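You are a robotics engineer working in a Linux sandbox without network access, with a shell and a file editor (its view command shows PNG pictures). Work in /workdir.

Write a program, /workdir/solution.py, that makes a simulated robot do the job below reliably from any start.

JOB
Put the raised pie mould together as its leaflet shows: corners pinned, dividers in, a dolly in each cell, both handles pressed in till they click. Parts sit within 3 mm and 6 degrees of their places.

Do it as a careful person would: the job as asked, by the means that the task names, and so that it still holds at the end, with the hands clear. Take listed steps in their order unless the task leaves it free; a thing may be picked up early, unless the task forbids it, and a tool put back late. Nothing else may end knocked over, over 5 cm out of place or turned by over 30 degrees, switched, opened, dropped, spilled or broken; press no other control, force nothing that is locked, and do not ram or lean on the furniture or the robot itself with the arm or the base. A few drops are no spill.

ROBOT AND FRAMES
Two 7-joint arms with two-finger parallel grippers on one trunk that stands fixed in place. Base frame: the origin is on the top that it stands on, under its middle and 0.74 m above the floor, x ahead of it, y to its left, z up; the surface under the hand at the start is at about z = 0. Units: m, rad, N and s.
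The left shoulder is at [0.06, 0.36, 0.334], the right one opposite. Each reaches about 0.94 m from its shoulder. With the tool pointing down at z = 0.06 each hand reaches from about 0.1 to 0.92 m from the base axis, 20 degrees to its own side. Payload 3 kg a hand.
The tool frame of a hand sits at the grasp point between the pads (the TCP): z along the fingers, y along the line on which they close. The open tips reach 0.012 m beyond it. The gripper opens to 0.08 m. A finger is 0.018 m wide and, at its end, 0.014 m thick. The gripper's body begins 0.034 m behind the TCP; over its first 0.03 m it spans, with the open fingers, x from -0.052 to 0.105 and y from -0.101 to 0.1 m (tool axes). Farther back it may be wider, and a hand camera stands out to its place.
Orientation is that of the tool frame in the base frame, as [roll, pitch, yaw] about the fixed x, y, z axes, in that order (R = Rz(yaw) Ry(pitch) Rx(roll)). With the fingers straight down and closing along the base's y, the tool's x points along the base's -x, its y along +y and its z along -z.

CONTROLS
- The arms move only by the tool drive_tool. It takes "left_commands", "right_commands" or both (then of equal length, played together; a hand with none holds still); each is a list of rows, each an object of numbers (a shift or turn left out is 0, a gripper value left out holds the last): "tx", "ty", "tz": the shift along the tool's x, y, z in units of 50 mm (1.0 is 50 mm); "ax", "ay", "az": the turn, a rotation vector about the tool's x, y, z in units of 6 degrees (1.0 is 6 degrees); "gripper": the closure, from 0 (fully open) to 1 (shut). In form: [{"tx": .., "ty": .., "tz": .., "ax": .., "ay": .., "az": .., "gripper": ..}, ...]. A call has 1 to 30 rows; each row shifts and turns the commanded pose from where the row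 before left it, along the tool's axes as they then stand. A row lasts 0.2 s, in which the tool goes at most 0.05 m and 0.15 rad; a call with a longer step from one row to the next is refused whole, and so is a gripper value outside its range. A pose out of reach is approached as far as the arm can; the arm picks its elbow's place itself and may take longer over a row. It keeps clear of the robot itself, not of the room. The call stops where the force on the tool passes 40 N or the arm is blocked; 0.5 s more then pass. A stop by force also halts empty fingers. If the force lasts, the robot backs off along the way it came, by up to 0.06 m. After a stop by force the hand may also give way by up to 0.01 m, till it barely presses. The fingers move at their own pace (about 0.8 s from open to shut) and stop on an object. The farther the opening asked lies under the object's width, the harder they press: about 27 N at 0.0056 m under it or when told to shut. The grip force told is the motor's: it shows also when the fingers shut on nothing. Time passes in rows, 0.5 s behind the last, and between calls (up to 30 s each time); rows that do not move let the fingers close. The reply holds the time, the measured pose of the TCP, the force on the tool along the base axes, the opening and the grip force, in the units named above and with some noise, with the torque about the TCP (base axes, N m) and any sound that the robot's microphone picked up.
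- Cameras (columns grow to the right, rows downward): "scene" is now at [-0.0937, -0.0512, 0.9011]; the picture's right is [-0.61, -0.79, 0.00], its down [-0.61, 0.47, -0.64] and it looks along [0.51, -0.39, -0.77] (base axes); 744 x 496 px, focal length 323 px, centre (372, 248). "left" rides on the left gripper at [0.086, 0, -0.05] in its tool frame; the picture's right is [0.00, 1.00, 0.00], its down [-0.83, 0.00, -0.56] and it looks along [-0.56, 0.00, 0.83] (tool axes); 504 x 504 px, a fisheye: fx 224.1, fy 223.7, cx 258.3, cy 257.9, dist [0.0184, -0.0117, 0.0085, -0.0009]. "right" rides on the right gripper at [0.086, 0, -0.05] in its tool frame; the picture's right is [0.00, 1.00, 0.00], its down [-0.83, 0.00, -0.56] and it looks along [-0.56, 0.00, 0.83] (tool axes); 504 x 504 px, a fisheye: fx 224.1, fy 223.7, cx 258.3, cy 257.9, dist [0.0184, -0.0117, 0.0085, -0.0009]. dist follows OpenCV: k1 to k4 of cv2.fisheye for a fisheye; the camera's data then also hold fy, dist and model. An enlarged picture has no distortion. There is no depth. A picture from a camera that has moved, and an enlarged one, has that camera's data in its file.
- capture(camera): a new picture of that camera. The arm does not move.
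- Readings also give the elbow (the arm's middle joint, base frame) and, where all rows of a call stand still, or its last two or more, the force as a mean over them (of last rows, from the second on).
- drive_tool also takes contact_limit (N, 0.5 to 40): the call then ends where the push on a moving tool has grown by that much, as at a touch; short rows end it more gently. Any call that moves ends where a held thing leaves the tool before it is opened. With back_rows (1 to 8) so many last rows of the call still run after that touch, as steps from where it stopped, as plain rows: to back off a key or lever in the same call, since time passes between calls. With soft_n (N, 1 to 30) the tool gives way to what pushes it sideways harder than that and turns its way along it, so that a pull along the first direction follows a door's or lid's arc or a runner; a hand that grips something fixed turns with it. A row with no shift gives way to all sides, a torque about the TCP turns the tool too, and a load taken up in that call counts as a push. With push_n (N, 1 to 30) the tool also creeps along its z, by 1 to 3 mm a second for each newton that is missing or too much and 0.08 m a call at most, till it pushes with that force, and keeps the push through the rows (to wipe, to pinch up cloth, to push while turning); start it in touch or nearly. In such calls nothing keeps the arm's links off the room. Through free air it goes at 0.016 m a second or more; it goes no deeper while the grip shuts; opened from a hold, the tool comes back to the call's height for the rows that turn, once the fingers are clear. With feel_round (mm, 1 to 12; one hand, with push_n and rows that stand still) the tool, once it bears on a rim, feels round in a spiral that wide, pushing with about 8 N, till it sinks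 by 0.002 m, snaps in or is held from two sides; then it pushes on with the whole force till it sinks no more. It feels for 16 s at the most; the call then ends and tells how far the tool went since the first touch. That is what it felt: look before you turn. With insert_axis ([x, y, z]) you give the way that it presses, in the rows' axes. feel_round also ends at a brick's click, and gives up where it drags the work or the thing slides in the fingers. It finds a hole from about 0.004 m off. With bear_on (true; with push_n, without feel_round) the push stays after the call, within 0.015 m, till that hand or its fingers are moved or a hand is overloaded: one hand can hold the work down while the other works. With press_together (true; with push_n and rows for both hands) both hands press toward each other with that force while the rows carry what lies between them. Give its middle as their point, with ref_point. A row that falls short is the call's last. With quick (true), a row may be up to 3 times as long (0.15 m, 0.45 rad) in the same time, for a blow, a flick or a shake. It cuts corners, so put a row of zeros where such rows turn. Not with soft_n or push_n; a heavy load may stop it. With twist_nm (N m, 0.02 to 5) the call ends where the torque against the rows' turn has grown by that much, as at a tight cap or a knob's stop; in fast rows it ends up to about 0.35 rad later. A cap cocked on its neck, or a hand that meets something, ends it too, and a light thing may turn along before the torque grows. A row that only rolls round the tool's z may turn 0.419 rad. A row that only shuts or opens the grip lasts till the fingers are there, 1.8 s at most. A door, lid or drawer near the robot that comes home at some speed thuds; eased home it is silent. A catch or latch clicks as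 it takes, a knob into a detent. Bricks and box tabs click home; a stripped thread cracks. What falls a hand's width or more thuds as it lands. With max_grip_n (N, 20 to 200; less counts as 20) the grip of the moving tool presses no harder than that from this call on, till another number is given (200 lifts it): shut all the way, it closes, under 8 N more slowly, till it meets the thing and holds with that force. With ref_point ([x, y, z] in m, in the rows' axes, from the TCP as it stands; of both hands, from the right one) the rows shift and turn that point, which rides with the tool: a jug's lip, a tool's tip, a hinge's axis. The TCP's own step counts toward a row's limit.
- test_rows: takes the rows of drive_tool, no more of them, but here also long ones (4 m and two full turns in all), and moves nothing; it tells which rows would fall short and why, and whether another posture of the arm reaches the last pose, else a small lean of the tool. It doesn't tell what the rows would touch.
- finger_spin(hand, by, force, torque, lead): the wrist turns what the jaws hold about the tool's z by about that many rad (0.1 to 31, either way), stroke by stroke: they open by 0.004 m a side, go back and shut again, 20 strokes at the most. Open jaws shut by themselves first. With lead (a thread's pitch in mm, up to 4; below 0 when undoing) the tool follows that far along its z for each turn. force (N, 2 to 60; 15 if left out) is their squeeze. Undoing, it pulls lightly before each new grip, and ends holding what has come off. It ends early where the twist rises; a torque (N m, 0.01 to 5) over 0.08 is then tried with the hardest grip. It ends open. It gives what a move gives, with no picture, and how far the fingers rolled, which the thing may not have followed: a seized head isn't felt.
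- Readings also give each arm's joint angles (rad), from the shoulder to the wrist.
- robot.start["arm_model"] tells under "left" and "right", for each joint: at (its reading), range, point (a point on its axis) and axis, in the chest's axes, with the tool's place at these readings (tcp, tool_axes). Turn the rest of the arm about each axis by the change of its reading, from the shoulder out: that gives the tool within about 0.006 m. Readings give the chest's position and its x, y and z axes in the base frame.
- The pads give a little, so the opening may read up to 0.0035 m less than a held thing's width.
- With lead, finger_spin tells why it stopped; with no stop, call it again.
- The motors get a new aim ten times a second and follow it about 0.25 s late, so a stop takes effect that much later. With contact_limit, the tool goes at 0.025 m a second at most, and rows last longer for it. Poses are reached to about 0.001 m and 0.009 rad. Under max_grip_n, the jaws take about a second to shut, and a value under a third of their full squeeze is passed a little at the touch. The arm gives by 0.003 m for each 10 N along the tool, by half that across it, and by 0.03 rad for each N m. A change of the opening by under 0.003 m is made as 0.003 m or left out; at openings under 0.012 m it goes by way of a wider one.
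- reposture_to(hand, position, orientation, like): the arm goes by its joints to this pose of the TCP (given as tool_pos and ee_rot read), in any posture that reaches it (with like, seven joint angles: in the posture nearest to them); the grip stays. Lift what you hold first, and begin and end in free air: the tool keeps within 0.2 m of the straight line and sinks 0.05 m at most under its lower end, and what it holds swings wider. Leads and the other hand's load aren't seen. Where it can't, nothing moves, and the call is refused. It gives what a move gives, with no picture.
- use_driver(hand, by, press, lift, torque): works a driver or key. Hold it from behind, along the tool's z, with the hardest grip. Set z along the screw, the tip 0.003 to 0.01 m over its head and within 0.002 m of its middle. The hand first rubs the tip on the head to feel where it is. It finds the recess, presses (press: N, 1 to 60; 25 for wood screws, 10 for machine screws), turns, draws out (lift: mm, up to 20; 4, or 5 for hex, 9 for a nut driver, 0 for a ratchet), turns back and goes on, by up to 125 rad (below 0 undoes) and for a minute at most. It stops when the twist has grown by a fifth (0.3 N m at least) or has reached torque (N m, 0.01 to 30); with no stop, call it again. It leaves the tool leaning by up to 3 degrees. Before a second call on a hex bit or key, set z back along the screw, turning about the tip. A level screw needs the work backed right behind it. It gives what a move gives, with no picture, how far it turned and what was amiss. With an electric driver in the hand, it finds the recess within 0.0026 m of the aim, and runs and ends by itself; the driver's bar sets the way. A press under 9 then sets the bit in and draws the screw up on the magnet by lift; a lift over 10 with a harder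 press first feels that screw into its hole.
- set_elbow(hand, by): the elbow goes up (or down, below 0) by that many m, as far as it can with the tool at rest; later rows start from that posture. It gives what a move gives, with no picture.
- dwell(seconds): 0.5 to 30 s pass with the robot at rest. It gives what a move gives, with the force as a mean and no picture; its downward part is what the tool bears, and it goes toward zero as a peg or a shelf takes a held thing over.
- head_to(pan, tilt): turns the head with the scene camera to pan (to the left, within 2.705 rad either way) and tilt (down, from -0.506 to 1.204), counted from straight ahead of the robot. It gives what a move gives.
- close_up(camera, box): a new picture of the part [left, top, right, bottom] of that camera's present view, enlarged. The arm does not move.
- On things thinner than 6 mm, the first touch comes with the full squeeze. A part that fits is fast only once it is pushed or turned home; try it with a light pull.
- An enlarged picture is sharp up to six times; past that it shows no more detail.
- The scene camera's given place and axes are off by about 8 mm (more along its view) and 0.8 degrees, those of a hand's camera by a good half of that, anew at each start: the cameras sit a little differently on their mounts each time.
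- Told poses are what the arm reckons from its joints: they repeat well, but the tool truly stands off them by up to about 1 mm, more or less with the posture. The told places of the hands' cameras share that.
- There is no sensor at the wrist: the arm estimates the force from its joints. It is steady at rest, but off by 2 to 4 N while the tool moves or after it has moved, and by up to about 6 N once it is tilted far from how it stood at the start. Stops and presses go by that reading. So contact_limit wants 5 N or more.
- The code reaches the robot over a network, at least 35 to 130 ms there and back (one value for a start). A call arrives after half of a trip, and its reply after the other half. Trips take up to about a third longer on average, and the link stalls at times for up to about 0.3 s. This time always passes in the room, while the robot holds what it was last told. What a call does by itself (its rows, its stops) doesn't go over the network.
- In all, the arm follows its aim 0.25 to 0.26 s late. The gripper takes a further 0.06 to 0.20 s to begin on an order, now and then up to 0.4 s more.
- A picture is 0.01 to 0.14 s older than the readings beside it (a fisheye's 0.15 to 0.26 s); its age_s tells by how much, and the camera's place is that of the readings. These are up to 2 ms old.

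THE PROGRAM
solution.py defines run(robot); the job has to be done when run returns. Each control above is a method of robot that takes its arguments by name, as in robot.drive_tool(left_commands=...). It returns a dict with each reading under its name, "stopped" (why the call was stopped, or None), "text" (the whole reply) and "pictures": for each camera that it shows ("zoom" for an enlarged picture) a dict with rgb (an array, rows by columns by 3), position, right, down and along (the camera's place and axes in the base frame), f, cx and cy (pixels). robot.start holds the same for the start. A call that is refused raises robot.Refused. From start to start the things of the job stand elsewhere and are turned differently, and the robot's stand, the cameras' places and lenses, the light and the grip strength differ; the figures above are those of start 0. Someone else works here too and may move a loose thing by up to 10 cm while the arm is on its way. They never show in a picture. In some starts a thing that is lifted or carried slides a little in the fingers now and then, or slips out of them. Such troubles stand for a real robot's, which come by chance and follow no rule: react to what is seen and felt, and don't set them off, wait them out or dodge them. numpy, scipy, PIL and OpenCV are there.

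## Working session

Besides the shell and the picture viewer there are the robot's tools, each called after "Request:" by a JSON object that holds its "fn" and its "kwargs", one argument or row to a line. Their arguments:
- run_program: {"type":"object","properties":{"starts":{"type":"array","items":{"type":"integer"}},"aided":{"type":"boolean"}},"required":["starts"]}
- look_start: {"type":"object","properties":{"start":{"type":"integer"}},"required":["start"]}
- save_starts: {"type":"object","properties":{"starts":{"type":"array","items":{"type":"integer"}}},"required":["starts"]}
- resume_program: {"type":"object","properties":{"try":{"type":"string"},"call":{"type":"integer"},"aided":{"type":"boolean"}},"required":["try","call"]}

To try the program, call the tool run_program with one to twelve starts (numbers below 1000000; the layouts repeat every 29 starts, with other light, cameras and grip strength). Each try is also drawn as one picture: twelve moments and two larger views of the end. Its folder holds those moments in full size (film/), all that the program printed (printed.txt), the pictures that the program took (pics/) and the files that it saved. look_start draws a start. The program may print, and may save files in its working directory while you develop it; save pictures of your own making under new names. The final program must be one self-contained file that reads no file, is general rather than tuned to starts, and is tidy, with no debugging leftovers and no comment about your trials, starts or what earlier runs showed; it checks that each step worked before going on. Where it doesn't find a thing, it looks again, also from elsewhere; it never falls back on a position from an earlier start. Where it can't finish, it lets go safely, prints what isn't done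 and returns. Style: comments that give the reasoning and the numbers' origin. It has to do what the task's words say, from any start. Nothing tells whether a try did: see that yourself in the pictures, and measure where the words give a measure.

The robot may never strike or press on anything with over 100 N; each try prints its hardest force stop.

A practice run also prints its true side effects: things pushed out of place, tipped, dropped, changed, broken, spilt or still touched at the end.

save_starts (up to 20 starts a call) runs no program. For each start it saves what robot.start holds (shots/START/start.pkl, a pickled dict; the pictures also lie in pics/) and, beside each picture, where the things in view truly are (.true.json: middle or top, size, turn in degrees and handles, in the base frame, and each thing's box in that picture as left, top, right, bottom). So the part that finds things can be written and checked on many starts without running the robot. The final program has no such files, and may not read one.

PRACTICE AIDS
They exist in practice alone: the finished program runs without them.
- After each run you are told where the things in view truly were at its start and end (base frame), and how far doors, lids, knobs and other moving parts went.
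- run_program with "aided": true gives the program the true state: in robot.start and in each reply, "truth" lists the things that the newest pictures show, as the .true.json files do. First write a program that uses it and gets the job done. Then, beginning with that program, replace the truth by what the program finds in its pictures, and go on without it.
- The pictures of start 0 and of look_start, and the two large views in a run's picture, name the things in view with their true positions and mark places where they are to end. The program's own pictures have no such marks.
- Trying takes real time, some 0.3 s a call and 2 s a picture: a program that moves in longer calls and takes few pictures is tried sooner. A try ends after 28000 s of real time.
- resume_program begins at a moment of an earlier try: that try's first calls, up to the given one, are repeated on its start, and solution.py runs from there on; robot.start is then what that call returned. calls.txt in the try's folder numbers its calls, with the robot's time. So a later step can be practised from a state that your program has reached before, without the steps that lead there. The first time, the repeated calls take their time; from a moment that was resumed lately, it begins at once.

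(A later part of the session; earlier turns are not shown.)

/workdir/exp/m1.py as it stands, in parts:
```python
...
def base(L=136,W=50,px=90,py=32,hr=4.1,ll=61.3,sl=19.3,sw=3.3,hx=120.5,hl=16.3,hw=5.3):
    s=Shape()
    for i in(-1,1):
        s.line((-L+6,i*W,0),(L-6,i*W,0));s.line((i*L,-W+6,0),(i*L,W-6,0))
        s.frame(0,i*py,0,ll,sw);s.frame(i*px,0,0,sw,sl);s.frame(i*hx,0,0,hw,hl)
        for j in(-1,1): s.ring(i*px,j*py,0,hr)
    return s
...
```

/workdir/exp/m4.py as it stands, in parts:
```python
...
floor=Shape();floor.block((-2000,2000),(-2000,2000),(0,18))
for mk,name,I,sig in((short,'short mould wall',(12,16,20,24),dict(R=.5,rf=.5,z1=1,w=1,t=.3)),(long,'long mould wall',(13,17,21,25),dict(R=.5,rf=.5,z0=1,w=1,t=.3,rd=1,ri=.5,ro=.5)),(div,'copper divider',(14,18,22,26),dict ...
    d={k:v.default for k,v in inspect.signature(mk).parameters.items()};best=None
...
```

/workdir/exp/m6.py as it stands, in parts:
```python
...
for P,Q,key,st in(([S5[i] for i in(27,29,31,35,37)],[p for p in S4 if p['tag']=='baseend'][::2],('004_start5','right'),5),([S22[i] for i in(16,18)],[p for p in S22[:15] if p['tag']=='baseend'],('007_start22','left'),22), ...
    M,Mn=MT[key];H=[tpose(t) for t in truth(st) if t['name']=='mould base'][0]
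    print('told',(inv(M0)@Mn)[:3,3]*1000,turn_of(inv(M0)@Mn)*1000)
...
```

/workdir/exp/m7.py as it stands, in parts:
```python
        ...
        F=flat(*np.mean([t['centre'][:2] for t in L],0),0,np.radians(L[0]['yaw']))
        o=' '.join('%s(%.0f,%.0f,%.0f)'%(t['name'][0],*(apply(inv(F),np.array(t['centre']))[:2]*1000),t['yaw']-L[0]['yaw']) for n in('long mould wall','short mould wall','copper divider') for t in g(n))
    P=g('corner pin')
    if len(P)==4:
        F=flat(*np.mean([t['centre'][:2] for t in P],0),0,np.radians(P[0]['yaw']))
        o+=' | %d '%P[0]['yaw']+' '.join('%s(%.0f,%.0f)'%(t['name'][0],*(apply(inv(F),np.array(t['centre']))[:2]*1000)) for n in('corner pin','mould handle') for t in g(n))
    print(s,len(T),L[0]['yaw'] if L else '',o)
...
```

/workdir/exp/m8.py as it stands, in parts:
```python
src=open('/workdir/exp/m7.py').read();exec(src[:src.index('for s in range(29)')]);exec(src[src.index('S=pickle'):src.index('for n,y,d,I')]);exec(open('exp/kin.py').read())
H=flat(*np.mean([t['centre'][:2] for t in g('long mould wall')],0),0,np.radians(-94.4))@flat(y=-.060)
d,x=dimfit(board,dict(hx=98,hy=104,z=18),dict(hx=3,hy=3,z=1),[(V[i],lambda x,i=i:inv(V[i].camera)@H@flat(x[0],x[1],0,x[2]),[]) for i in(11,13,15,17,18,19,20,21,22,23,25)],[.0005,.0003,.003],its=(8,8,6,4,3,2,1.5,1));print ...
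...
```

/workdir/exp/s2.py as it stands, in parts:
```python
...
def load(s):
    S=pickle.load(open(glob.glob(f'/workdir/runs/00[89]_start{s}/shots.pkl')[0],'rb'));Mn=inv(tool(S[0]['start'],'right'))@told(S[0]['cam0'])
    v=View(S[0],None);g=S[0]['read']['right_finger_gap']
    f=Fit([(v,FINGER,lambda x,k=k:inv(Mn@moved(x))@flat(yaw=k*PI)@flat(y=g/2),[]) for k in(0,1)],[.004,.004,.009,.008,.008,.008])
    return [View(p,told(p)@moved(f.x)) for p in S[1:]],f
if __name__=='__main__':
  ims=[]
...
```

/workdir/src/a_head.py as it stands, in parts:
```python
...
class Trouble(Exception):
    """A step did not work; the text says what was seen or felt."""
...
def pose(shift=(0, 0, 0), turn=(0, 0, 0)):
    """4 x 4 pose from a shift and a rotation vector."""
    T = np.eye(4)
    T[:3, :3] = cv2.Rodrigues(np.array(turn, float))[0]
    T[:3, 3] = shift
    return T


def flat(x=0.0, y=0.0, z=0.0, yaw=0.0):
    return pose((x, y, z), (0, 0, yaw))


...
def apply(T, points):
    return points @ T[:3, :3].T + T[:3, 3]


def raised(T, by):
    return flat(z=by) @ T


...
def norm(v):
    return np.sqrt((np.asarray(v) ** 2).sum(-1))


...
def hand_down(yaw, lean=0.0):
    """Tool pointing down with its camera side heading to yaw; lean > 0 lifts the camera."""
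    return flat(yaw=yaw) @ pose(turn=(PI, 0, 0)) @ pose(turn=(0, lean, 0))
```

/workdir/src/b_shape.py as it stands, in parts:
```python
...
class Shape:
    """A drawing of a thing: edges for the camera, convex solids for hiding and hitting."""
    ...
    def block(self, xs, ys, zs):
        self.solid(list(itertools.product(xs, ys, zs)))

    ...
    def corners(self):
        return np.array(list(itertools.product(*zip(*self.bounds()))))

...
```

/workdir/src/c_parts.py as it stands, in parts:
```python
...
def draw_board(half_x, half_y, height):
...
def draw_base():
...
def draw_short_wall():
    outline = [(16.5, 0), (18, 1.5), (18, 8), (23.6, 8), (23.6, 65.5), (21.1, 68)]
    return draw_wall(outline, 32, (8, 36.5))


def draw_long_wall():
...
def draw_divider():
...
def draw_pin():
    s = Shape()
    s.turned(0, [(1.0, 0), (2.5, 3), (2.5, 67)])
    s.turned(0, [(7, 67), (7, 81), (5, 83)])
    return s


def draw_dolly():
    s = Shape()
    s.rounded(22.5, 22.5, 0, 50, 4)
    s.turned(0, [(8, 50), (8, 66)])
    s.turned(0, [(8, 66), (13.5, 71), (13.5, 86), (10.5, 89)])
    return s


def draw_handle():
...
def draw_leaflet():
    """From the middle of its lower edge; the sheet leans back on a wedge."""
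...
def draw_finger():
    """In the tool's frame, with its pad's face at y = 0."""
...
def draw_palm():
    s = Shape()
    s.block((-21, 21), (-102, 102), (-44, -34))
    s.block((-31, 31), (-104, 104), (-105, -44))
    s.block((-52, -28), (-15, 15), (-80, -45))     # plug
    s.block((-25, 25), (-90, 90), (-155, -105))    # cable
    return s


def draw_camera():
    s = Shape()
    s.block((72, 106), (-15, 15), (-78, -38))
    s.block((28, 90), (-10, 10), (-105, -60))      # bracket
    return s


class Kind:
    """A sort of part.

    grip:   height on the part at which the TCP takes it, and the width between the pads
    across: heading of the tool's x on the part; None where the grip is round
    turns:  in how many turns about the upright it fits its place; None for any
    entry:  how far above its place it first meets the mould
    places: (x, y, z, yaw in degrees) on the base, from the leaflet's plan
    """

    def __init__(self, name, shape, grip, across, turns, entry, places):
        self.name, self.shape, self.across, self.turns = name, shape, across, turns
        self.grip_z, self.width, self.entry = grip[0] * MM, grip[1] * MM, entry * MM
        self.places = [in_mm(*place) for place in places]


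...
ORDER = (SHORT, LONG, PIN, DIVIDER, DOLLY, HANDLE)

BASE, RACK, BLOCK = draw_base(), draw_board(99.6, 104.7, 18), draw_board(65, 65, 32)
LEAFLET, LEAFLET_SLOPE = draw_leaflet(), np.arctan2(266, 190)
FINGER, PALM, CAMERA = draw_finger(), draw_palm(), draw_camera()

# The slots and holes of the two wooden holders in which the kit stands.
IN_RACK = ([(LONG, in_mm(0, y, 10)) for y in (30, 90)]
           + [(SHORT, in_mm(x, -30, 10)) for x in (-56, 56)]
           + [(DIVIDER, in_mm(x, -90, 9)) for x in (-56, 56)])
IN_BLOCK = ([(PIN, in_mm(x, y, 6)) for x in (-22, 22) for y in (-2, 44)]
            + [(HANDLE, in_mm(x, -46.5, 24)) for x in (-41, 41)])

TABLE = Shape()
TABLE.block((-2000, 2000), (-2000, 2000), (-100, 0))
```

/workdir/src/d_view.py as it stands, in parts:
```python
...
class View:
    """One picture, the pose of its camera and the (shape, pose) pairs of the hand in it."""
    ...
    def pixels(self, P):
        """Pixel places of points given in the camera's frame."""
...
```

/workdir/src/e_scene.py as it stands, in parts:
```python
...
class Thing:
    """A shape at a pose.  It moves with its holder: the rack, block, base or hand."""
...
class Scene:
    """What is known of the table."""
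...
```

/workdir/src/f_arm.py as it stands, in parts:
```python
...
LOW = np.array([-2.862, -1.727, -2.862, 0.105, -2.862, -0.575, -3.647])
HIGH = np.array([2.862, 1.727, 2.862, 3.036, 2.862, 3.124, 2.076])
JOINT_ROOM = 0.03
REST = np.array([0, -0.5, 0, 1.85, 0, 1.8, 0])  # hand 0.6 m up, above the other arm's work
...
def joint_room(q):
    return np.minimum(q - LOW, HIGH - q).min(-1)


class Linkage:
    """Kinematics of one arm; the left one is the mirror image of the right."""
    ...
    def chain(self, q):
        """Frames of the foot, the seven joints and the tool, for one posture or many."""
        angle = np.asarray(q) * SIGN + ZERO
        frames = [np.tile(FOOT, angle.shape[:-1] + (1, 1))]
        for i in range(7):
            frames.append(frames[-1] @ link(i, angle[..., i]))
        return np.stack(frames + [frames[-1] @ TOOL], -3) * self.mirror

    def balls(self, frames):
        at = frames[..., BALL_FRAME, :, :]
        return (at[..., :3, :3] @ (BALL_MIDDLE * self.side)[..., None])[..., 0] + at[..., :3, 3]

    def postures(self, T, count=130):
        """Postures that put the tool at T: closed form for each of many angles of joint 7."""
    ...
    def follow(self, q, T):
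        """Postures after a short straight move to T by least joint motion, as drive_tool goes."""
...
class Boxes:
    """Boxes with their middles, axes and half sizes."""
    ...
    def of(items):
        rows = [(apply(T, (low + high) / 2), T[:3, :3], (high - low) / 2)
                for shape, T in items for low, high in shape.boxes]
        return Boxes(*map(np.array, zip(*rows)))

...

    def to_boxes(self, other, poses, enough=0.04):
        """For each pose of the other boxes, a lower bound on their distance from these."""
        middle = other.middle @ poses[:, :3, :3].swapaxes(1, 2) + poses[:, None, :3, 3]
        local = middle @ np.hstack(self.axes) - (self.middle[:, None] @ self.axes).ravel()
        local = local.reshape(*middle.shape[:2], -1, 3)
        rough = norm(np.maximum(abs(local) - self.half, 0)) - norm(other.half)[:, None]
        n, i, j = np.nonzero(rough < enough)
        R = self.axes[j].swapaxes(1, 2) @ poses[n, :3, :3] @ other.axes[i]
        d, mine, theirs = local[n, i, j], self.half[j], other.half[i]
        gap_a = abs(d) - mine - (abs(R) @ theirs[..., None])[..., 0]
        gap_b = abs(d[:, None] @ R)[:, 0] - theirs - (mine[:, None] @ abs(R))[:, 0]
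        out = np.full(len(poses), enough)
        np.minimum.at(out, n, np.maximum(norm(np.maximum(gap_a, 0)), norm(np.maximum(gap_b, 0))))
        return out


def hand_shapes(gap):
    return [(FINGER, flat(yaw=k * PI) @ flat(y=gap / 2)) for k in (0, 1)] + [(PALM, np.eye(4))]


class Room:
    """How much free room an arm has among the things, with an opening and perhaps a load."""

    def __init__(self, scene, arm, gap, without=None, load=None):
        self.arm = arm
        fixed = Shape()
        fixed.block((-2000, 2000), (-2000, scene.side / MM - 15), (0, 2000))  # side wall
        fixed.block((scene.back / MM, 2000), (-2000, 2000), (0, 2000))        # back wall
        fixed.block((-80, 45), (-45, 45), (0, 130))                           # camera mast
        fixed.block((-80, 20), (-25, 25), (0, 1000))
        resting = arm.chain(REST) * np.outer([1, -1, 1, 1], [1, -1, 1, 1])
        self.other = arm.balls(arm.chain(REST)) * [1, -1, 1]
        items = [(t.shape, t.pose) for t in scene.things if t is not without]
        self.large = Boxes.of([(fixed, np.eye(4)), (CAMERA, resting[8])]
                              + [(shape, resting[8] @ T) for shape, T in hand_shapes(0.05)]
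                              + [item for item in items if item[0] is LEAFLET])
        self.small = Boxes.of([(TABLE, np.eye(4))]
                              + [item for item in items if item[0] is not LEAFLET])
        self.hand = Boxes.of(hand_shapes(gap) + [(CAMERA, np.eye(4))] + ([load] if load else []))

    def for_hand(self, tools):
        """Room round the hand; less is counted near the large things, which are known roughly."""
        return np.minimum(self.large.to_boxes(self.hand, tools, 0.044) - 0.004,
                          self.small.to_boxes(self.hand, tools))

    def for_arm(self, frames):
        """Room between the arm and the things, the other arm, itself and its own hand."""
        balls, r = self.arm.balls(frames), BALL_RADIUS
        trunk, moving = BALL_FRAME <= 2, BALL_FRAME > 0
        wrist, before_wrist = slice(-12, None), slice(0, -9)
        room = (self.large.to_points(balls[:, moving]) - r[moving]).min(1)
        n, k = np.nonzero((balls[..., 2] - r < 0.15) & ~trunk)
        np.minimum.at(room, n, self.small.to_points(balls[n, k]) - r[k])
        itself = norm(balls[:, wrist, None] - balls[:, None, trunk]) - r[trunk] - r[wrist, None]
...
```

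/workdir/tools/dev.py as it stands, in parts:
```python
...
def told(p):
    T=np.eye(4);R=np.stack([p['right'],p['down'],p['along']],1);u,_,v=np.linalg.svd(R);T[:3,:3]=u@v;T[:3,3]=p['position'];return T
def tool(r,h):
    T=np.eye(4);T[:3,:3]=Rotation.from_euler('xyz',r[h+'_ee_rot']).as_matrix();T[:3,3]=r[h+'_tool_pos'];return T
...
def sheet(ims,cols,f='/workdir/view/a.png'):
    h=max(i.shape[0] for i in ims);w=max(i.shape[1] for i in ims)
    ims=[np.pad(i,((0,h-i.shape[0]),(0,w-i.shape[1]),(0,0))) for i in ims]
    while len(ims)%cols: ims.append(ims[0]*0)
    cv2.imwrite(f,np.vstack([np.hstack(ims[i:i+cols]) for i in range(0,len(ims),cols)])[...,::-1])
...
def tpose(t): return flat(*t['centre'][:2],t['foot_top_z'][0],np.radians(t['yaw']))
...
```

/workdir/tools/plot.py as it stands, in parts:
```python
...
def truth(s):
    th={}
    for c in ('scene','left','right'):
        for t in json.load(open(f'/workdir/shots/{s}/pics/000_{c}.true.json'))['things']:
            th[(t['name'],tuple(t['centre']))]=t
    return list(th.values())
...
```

View /workdir/view/a.png

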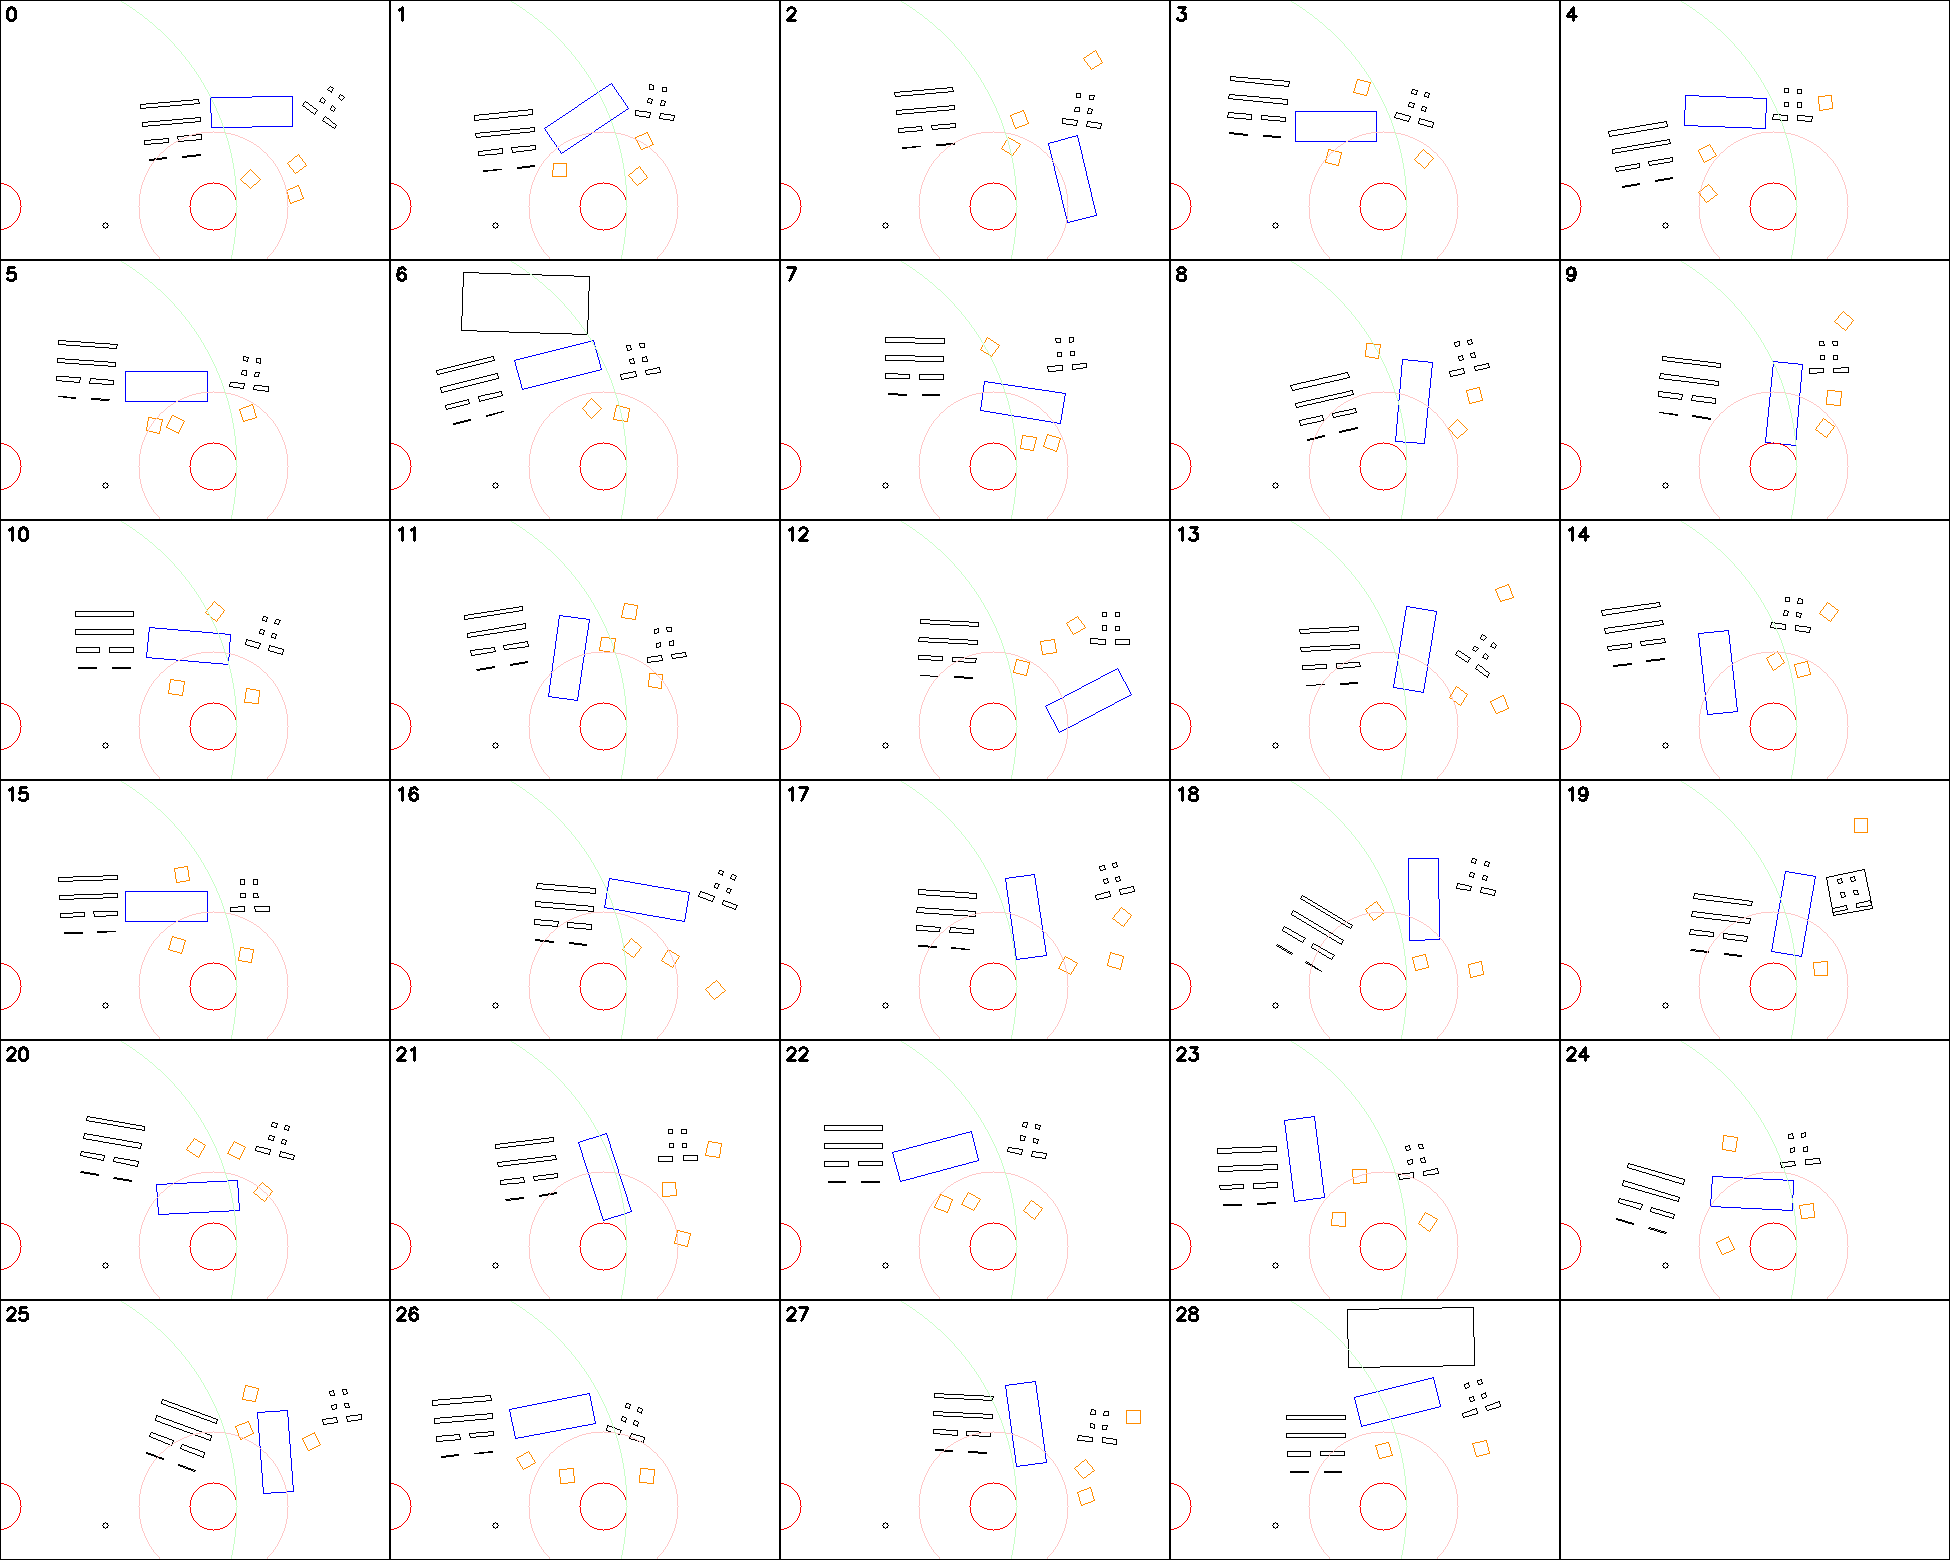

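```bash
cd /workdir && cat > exp/h1.py <<'EOF'
exec(open('/workdir/tools/dev.py').read())
S=pickle.load(open('runs/007_start22/shots.pkl','rb'))
print(pickle.load(open('/workdir/exp/mount.pkl','rb')).keys())
ims=[]
for i,p in enumerate(S):
    if p['tag']=='grip':
        v=View(p,told(p));T=tool(p['read'],'right');eye=(inv(T)@v.camera)[:3,3];print(i,eye)
        ax=0 if abs(eye[1])>abs(eye[0]) else 1
        A,Z=np.meshgrid(np.arange(-.125,.125,.0004),np.arange(-.18,.03,.0004))
        P=np.zeros(A.shape+(3,));P[...,ax]=A;P[...,2]=Z
        im=cv2.remap(v.rgb,v.pixels(apply(inv(v.camera)@T,P)).astype(np.float32),None,cv2.INTER_CUBIC)
        for lo,hi in PALM.boxes+CAMERA.boxes:
            f=lambda c:(int((c[ax]+.125)/.0004),int((c[2]+.18)/.0004))
            cv2.rectangle(im,f(lo),f(hi),(255,0,0))
        ims.append(im)
sheet(ims,2)
EOF
OMP_NUM_THREADS=1 python exp/h1.py
```

```text
dict_keys([('004_start5', 'right'), ('007_start22', 'right'), ('007_start22', 'left')])
52 [ 0.339  0.    -0.068]
53 [-0.001  0.339 -0.067]
54 [-0.339 -0.001 -0.068]
55 [ 0.001 -0.339 -0.069]
```

View /workdir/view/a.png

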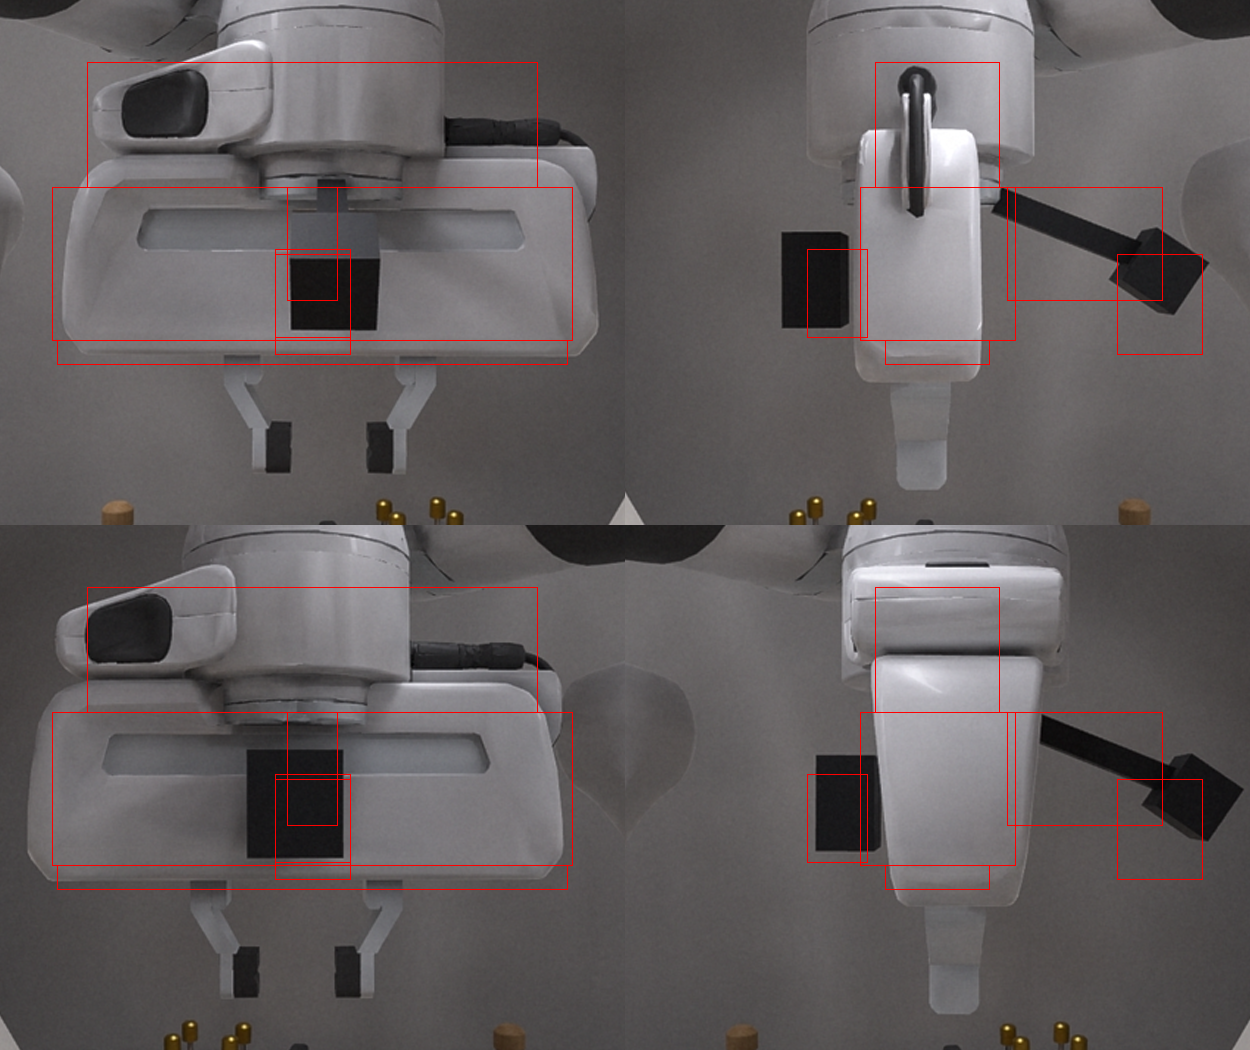

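```bash
cd /workdir && python - <<'EOF'
import re
p='src/c_parts.py';s=open(p).read()
s=s.replace('''    s.block((-21, 21), (-102, 102), (-44, -34))
    s.block((-31, 31), (-104, 104), (-105, -44))
    s.block((-52, -28), (-15, 15), (-80, -45))     # plug
    s.block((-25, 25), (-90, 90), (-155, -105))    # cable
''','''    for half, zs in ((21, (-46, -34)), (25, (-65, -46)), (32, (-118, -65))):
        s.block((-half, half), (-104, 104), zs)
    s.block((-52, -24), (-17, 17), (-83, -45))     # plug
    s.block((-32, 32), (-92, 92), (-158, -118))    # cable and wrist buttons
''')
s=s.replace('''    s.block((72, 106), (-15, 15), (-78, -38))
    s.block((28, 90), (-10, 10), (-105, -60))      # bracket
''','''    s.block((74, 113), (-14, 14), (-86, -49))
    s.block((28, 80), (-7, 7), (-105, -70))        # bracket
''')
a=s.index('class Kind:');b=s.index('ORDER = ')
s=s[:a]+'''BASE, RACK, BLOCK = draw_base(), draw_board(99.6, 104.7, 18), draw_board(65, 65, 32)
LEAFLET, LEAFLET_SLOPE = draw_leaflet(), np.arctan2(266, 190)
FINGER, PALM, CAMERA = draw_finger(), draw_palm(), draw_camera()


class Kind:
    """A sort of part.

    holds:  ways to take it: (height down to which the fingers may go, width between the pads,
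            heading of the tool's x in degrees or None for any, shift along that heading)
    turns:  in how many turns about the upright it fits its place; None for any
    gates:  heights above its place at which it has to meet a slot, a hole or a groove
    places: (x, y, z, yaw in degrees) on the base, from the leaflet's plan
    """

    def __init__(self, name, shape, holds, turns, gates, places):
        self.name, self.shape, self.holds, self.turns = name, shape, holds, turns
        self.gates = np.array(gates) * MM
        self.places = [in_mm(*place) for place in places]


def in_mm(x, y, z, yaw=0):
    return flat(x * MM, y * MM, z * MM, np.radians(yaw))


SHORT = Kind("short wall", draw_short_wall(), [(47, 4, 0, 0)], 2, [8],
             [(90, 0, 6, 90), (-90, 0, 6, 90)])
LONG = Kind("long wall", draw_long_wall(), [(48, 4, 0, 0)], 1, [32, 8],
            [(0, 32, 6, 0), (0, -32, 6, 180)])
PIN = Kind("pin", draw_pin(), [(70, 14, None, 0)], None, [67, 36, 7],
           [(x, y, 7) for x in (90, -90) for y in (32, -32)])
DIVIDER = Kind("divider", draw_divider(), [(60, 3, 0, 0)], 2, [60],
               [(30, 0, 14, 90), (-30, 0, 14, 90)])
DOLLY = Kind("dolly", draw_dolly(), [(71, 27, None, 0)], 4, [78, 60],
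             [(0, 0, 14), (60, 0, 14), (-60, 0, 14)])
# Beside the short wall there is room only for fingers that hold a handle by its ends.
HANDLE = Kind("handle", draw_handle(),
              [(22, 48, 90, 0), (24, 48, 90, 4), (24, 48, 90, -4), (20, 16, 0, 0)], 2, [8],
              [(120, 0, 6, 90), (-120, 0, 6, 90)])
'''+s[b:].replace('''BASE, RACK, BLOCK = draw_base(), draw_board(99.6, 104.7, 18), draw_board(65, 65, 32)
LEAFLET, LEAFLET_SLOPE = draw_leaflet(), np.arctan2(266, 190)
FINGER, PALM, CAMERA = draw_finger(), draw_palm(), draw_camera()

''','')
open(p,'w').write(s)

p='src/f_arm.py';s=open(p).read()
a=s.index('class Room:');b=s.index('    def for_hand')
s=s[:a]+'''class Room:
    """How much free room an arm has among the things, with an opening and perhaps a load."""

    def __init__(self, scene, arm, gap, without=None, load=None):
        self.arm = arm
        fixed, sheet, wedge = Shape(), Shape(), Shape()
        fixed.block((-2000, 2000), (-2000, scene.side / MM - 15), (0, 2000))  # side wall
        fixed.block((scene.back / MM, 2000), (-2000, 2000), (0, 2000))        # back wall
        fixed.block((-80, 45), (-45, 45), (0, 130))                           # camera mast
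        fixed.block((-80, 20), (-25, 25), (0, 1000))
        fixed.block((100, 700), (scene.left / MM, 900), (0, 80))              # the other kit
        sheet.block((-210, 210), (0, 327), (-60, 2))
        wedge.block((-210, 210), (95, 190), (0, 133))
        resting = arm.chain(REST)[8] * np.outer([1, -1, 1, 1], [1, -1, 1, 1])
        self.other = arm.balls(arm.chain(REST)) * [1, -1, 1]
        large = [(fixed, np.eye(4))] + [(shape, resting @ T) for shape, T in hand_shapes(0.05)]
        small = [(TABLE, np.eye(4))]
        for thing in scene.things:
            if thing.shape is LEAFLET:
                large += [(wedge, thing.pose), (sheet, thing.pose @ pose(turn=(LEAFLET_SLOPE, 0, 0)))]
            elif thing is not without:
                small.append((thing.shape, thing.pose))
        self.large, self.small = Boxes.of(large), Boxes.of(small)
        self.hand = Boxes.of(hand_shapes(gap) + ([load] if load else []))

'''+s[b:]
s=s.replace('''    return [(FINGER, flat(yaw=k * PI) @ flat(y=gap / 2)) for k in (0, 1)] + [(PALM, np.eye(4))]
''','''    fingers = [(FINGER, flat(yaw=k * PI) @ flat(y=gap / 2)) for k in (0, 1)]
    return fingers + [(PALM, np.eye(4)), (CAMERA, np.eye(4))]
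''')
s=s.replace('''    def to_boxes(self''','''    def lowest(self, poses):
        """Height of the lowest corner, for each pose of these boxes."""
        up = poses[:, 2, :3]
        reach = (abs(up @ self.axes) * self.half[:, None]).sum(2)
        return (self.middle @ up.T - reach).min(0) + poses[:, 2, 3]

    def to_boxes(self''')
open(p,'w').write(s)
EOF
cat > src/g_plan.py <<'EOF'
# -------------------------------------------------------------------------- planning

ARM_ROOM = 0.014   # the balls stand for the arm to within about 6 mm
HAND_ROOM = 0.002  # straight above a measured part the hand keeps its line to 1 mm
LIFT = 0.12        # takes any part over the tallest thing, a dolly in its cell (103 mm)

# Leans of the hand, best first.  A slight one shows the camera a part's lower end, a strong
# one reaches nearer to the arm's foot or keeps the hand off a wall.
LEANS = (0.2, 0.1, 0.0, 0.3, -0.1, 0.45, -0.2, 0.6, -0.35, 0.8)


def strain(room, q):
    """How unwelcome postures are: near a joint's end or near anything; inf if too near."""
    free, joints = room.for_arm(room.arm.chain(q)), joint_room(q)
    cost = (np.maximum(0.06 - free, 0) / 0.03) ** 2 + (np.maximum(0.3 - joints, 0) / 0.2) ** 2
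    return np.where((free > ARM_ROOM) & (joints > JOINT_ROOM), cost, np.inf)


def descents(room, T, least):
    """Postures, at least `least` above T, from which the tool goes straight down to it."""
    found = [np.zeros((0, 8))]
    free = room.for_hand(np.array([raised(T, z) for z in np.linspace(0, LIFT, 16)])).min()
    q = room.arm.postures(T) if free > HAND_ROOM else []
    cost = np.zeros(len(q))
    for z in np.linspace(0, LIFT, 5):
        if not len(q):
            break
        before, q = q, room.arm.follow(q, raised(T, z))
        swing = abs(q - before).max(1)  # large near a singular posture
        cost = np.maximum(cost, strain(room, q) + (swing / 0.4) ** 4)
        q, cost = q[cost < 9], cost[cost < 9]
        if z >= least:
            found.append(np.c_[q, cost + 10 * (LIFT - z) + (0.002 / free) ** 2])
    found = np.vstack(found)
    return found[:, :7], found[:, 7]


def grips(kind):
    """Yield (cost, tool on the part, width between the pads), the handiest first."""
    part, body = Boxes.of([(kind.shape, np.eye(4))]), Boxes.of(hand_shapes(0)[2:])
    for (rank, lean), (floor, width, heading, shift) in itertools.product(enumerate(LEANS), kind.holds):
        corner = 10.3 * np.cos(lean) + 8.9 * abs(np.sin(lean))  # of a fingertip, below the TCP
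        for yaw in np.arange(0, 360, 22.5) if heading is None else (heading, heading + 180):
            grip = in_mm(0, 0, floor + corner, yaw) @ flat(shift * MM) @ hand_down(0, lean)
            if part.to_boxes(body, grip[None])[0] > 0.004:
                yield 0.15 * rank + 0.1 * abs(shift), grip, width * MM


class Way:
    """One end of a transfer: descents of the hand round a part, worked out once each."""

    def __init__(self, scene, arm, part, play, least):
        self.rooms = {hold[1] * MM: Room(scene, arm, hold[1] * MM + play, without=part)
                      for hold in part.kind.holds}
        self.least, self.known = least, {}

    def __call__(self, T, width):
        key = width, *T.round(4).ravel()
        if key not in self.known:
            self.known[key] = descents(self.rooms[width], T, self.least)
        return self.known[key]


class Plan:
    """grip: the tool on the part.  place: the part on the base.  Postures above both."""

    def __init__(self, cost, grip, width, place, over_part, over_place):
        self.cost, self.grip, self.width, self.place = cost, grip, width, place
        self.over_part, self.over_place = over_part, over_place


TAKE_PLAY, PUT_PLAY = 0.010, 0.007  # opening beyond the part's width


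def plan_transfer(scene, arm, part, target, place):
    """The best grip and postures to take a part to a place on the target, or None."""
    kind, best = part.kind, None
    taking = Way(scene, arm, part, TAKE_PLAY, 0.05)
    putting = Way(scene, arm, part, PUT_PLAY, kind.gates[0] + 0.01)
    for extra, grip, width in grips(kind):
        if best and best.cost < extra + 0.6:
            continue
        take, take_cost = taking(part.pose @ grip, width)
        for turn in np.linspace(0, 2 * PI, kind.turns or 16, endpoint=False) if len(take) else ():
            put, put_cost = putting(target.pose @ place @ flat(yaw=turn) @ grip, width)
            if len(put):
                travel = abs(take - arm.q).max(1)[:, None] + 2 * abs(take[:, None] - put).max(2)
                cost = take_cost[:, None] + 1.5 * put_cost + 0.15 * travel + extra
                i, j = np.unravel_index(cost.argmin(), cost.shape)
                if not best or cost[i, j] < best.cost:
                    best = Plan(cost[i, j], grip, width, place @ flat(yaw=turn), take[i], put[j])
    return best


class Route:
    """Finds postures between which the arm can go by its joints without touching anything."""

    # Room for the arm, room for the hand, height of the hand's or the load's lowest corner.
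    NEEDS = np.array([0.025, 0.02, 0.115])

    def __init__(self, room, start, goal):
        self.room, self.ends = room, np.array([start, goal])
        self.at_ends = self.margins(self.ends) - [0.002, 0.001, 0.004]

    def margins(self, q):
        frames = self.room.arm.chain(q)
        return np.c_[self.room.for_arm(frames), self.room.for_hand(frames[:, 8]),
                     self.room.hand.lowest(frames[:, 8])]

    def reach(self, a, b, ease):
        """Share of the line from a to b that is free; near a tight end less room has to do."""
        line = np.linspace(a, b, int(norm(b - a) / 0.04) + 3)
        away = np.maximum(cdist(line, self.ends) - 0.05, 0)[..., None] * [0.03, 0.03, 0.1]
        needs = np.minimum(self.NEEDS * (1 - 0.4 * ease), (self.at_ends + away * (1 - ease)).min(1))
        for first in range(0, len(line), 24):
            piece = slice(first, first + 24)
            free = (self.margins(line[piece]) > needs[piece]).all(1)
            if not free.all():
                return max(first + free.argmin() - 1, 0) / len(line)
        return 1

    def find(self):
        """Grow a tree from each end towards random postures till they meet, then cut corners."""
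        trees = [[[end]] for end in self.ends]
        for attempt in range(1500):
            ease, side = min(attempt / 600, 0.85), attempt % 2
            aim = self.ends[1]
            if attempt:
                about = self.ends[0] + RNG.random() * (self.ends[1] - self.ends[0])
                scatter = RNG.normal(size=7) * RNG.uniform(0.1, min(0.3 + attempt / 60, 1.5))
                aim = np.clip(about + scatter, LOW + 0.06, HIGH - 0.06)
            for tree in trees[side], trees[1 - side]:
                branch = tree[norm(np.array([b[-1] for b in tree]) - aim).argmin()]
                share = self.reach(branch[-1], aim, ease)
                if share == 0:
                    break
                aim = aim if share == 1 else branch[-1] + 0.8 * share * (aim - branch[-1])
                tree.append(branch + [aim])
            if share == 1:
                note('route', attempt)
                return self.shortened(trees[0][-1] + trees[1][-1][-2::-1], ease)
        raise Trouble("the arm has no free way")

    def shortened(self, path, ease):
        out, i = [], 0
        while i < len(path) - 1:
            i = next(j for j in range(len(path) - 1, i, -1)
                     if j == i + 1 or self.reach(path[i], path[j], ease) == 1)
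            out.append(path[i])
        return out


EOF
cat > exp/p1.py <<'EOF'
exec(open('/workdir/tools/dev.py').read())
note=lambda *a:None
NAMES={'short mould wall':SHORT,'long mould wall':LONG,'corner pin':PIN,'copper divider':DIVIDER,'pie dolly':DOLLY,'mould handle':HANDLE}
def true_scene(s):
    sc=Scene();L,sc.side=pickle.load(open('/workdir/exp/rooms.pkl','rb'))[s];sc.back=.72
    sc.things=[Thing('leaflet',LEAFLET,L),Thing('leaflet',LEAFLET,flat(.525,.587,0,-PI/2))]
    for t in truth(s):
        if t['name']=='mould base': sc.base=Thing('base',BASE,tpose(t));sc.things.append(sc.base)
        elif t['name'] in NAMES: k=NAMES[t['name']];sc.things.append(Thing(k.name,k.shape,tpose(t)@flat(yaw=PI/2*(k is HANDLE)),None,k))
    sc.left=max(t.pose[1,3] for t in sc.things if t.kind is LONG)+.12
    return sc
R=Linkage('right');R.q=np.array([0,-.3,0,2.4,0,1.4,0])
def easiest(sc,part,T,least,play):
    w=Way(sc,R,part,play,least);b=9
    for e,g,wd in grips(part.kind):
        b=w(T@g,wd)[1].clip(0,8).min(initial=b)
        if b<1: break
    return 'X' if b==9 else '%d'%b
if __name__=='__main__':
  for s in map(int,sys.argv[1:]):
    sc=true_scene(s);o='';t=time.time()
    for k in ORDER:
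        P=sorted([t for t in sc.things if t.kind is k],key=lambda t:-t.pose[1,3]);a='';b=''
        for part,place in zip(P,k.places):
            a+=easiest(sc,part,part.pose,.05,TAKE_PLAY);b+=easiest(sc,part,sc.base.pose@place,k.gates[0]+.01,PUT_PLAY)
            part.put(sc.base.pose@place,sc.base)
        o+=' | '+a+'>'+b
    print('%2d'%s,o,'r',[round(norm((sc.base.pose@p)[:2,3]-[.06,-.36]),2).item() for p in HANDLE.places],'%.0fs'%(time.time()-t),flush=True)
EOF
export OMP_NUM_THREADS=1; python exp/p1.py $(seq 0 14) > /tmp/a.txt 2>&1 & python exp/p1.py $(seq 15 28) > /tmp/b.txt 2>&1; wait; cat /tmp/a.txt /tmp/b.txt
```

```text
 0  | 01>00 | 00>00 | 0000>0000 | 12>00 | 100>000 | 00>00 r [0.4, 0.32] 5s
 1  | 00>00 | 00>00 | 0000>0000 | 00>00 | 010>000 | 00>00 r [0.36, 0.28] 6s
 2  | 00>00 | 00>01 | 0000>0000 | 00>00 | 001>000 | 00>00 r [0.29, 0.32] 4s
 3  | 00>00 | 00>00 | 0000>0000 | 00>00 | 001>000 | 00>00 r [0.27, 0.39] 5s
 4  | 00>00 | 00>00 | 0000>0000 | 00>00 | 000>000 | 00>00 r [0.32, 0.43] 2s
 5  | 00>00 | 00>01 | 0000>0000 | 00>00 | 000>000 | 01>00 r [0.27, 0.39] 5s
 6  | 00>00 | 00>00 | 0000>0000 | 00>00 | 00>00 | 00>00 r [0.41, 0.37] 3s
 7  | 00>00 | 00>20 | 0000>0000 | 00>00 | 020>010 | 00>00 r [0.24, 0.29] 8s
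 8  | 01>02 | 00>10 | 0000>0021 | 04>00 | 000>002 | 00>0X r [0.35, 0.13] 4s
 9  | 00>X0 | 00>11 | 0000>3X00 | 00>X1 | 000>0X0 | 00>X0 r [0.1, 0.34] 4s
10  | 00>00 | 00>01 | 0000>0000 | 00>00 | 000>000 | 00>00 r [0.26, 0.34] 6s
11  | 00>00 | 00>00 | 0000>0001 | 00>00 | 000>001 | 00>0X r [0.36, 0.17] 7s
12  | 01>00 | 00>00 | 0000>0000 | 01>00 | 000>000 | 00>3X r [0.21, 0.45] 5s
13  | 01>01 | 00>00 | 0000>0000 | 02>00 | 000>000 | 00>0X r [0.4, 0.17] 5s
14  | 00>00 | 00>00 | 0000>1000 | 00>00 | 000>010 | 00>X0 r [0.18, 0.36] 6s
15  | 00>00 | 00>00 | 0000>0000 | 00>00 | 00X>000 | 00>00 r [0.27, 0.39] 6s
16  | 01>00 | 00>00 | 0000>0000 | 02>00 | 100>000 | 00>00 r [0.38, 0.31] 4s
17  | 01>00 | 00>00 | 0000>0100 | 02>00 | 000>010 | 00>X0 r [0.17, 0.36] 5s
18  | 00>00 | 00>00 | 0000>0000 | X0>00 | 010>000 | 00>20 r [0.22, 0.43] 4s
19  | 01>0X | 00>00 | 0000>0011 | 01>01 | 00>00 | 00>0X r [0.37, 0.13] 5s
20  | 00>00 | 00>X2 | 0000>0020 | 00>02 | 000>11X | 00>01 r [0.23, 0.19] 8s
21  | 00>03 | 00>10 | 0000>0021 | 00>00 | 000>003 | 00>0X r [0.35, 0.13] 5s
22  | 00>00 | 00>00 | 0000>0000 | 00>00 | 00X>000 | 00>00 r [0.34, 0.41] 3s
23  | 00>00 | 00>00 | 0000>0000 | 00>00 | 00X>000 | 00>00 r [0.5, 0.3] 3s
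24  | 00>00 | 00>1X | 0000>0X00 | 0X>00 | 10X>1X0 | 00>X0 r [0.18, 0.26] 9s
25  | 02>00 | 00>00 | 0000>0000 | 11>00 | 000>000 | 00>10 r [0.23, 0.36] 4s
26  | 00>00 | 00>00 | 0000>0000 | 00>00 | 01X>000 | 01>00 r [0.33, 0.4] 4s
27  | 01>00 | 00>00 | 0000>0000 | 02>00 | 000>000 | 00>20 r [0.2, 0.41] 5s
28  | 00>00 | 00>00 | 0000>0000 | 00>00 | 00>00 | 00>00 r [0.41, 0.33] 3s
```

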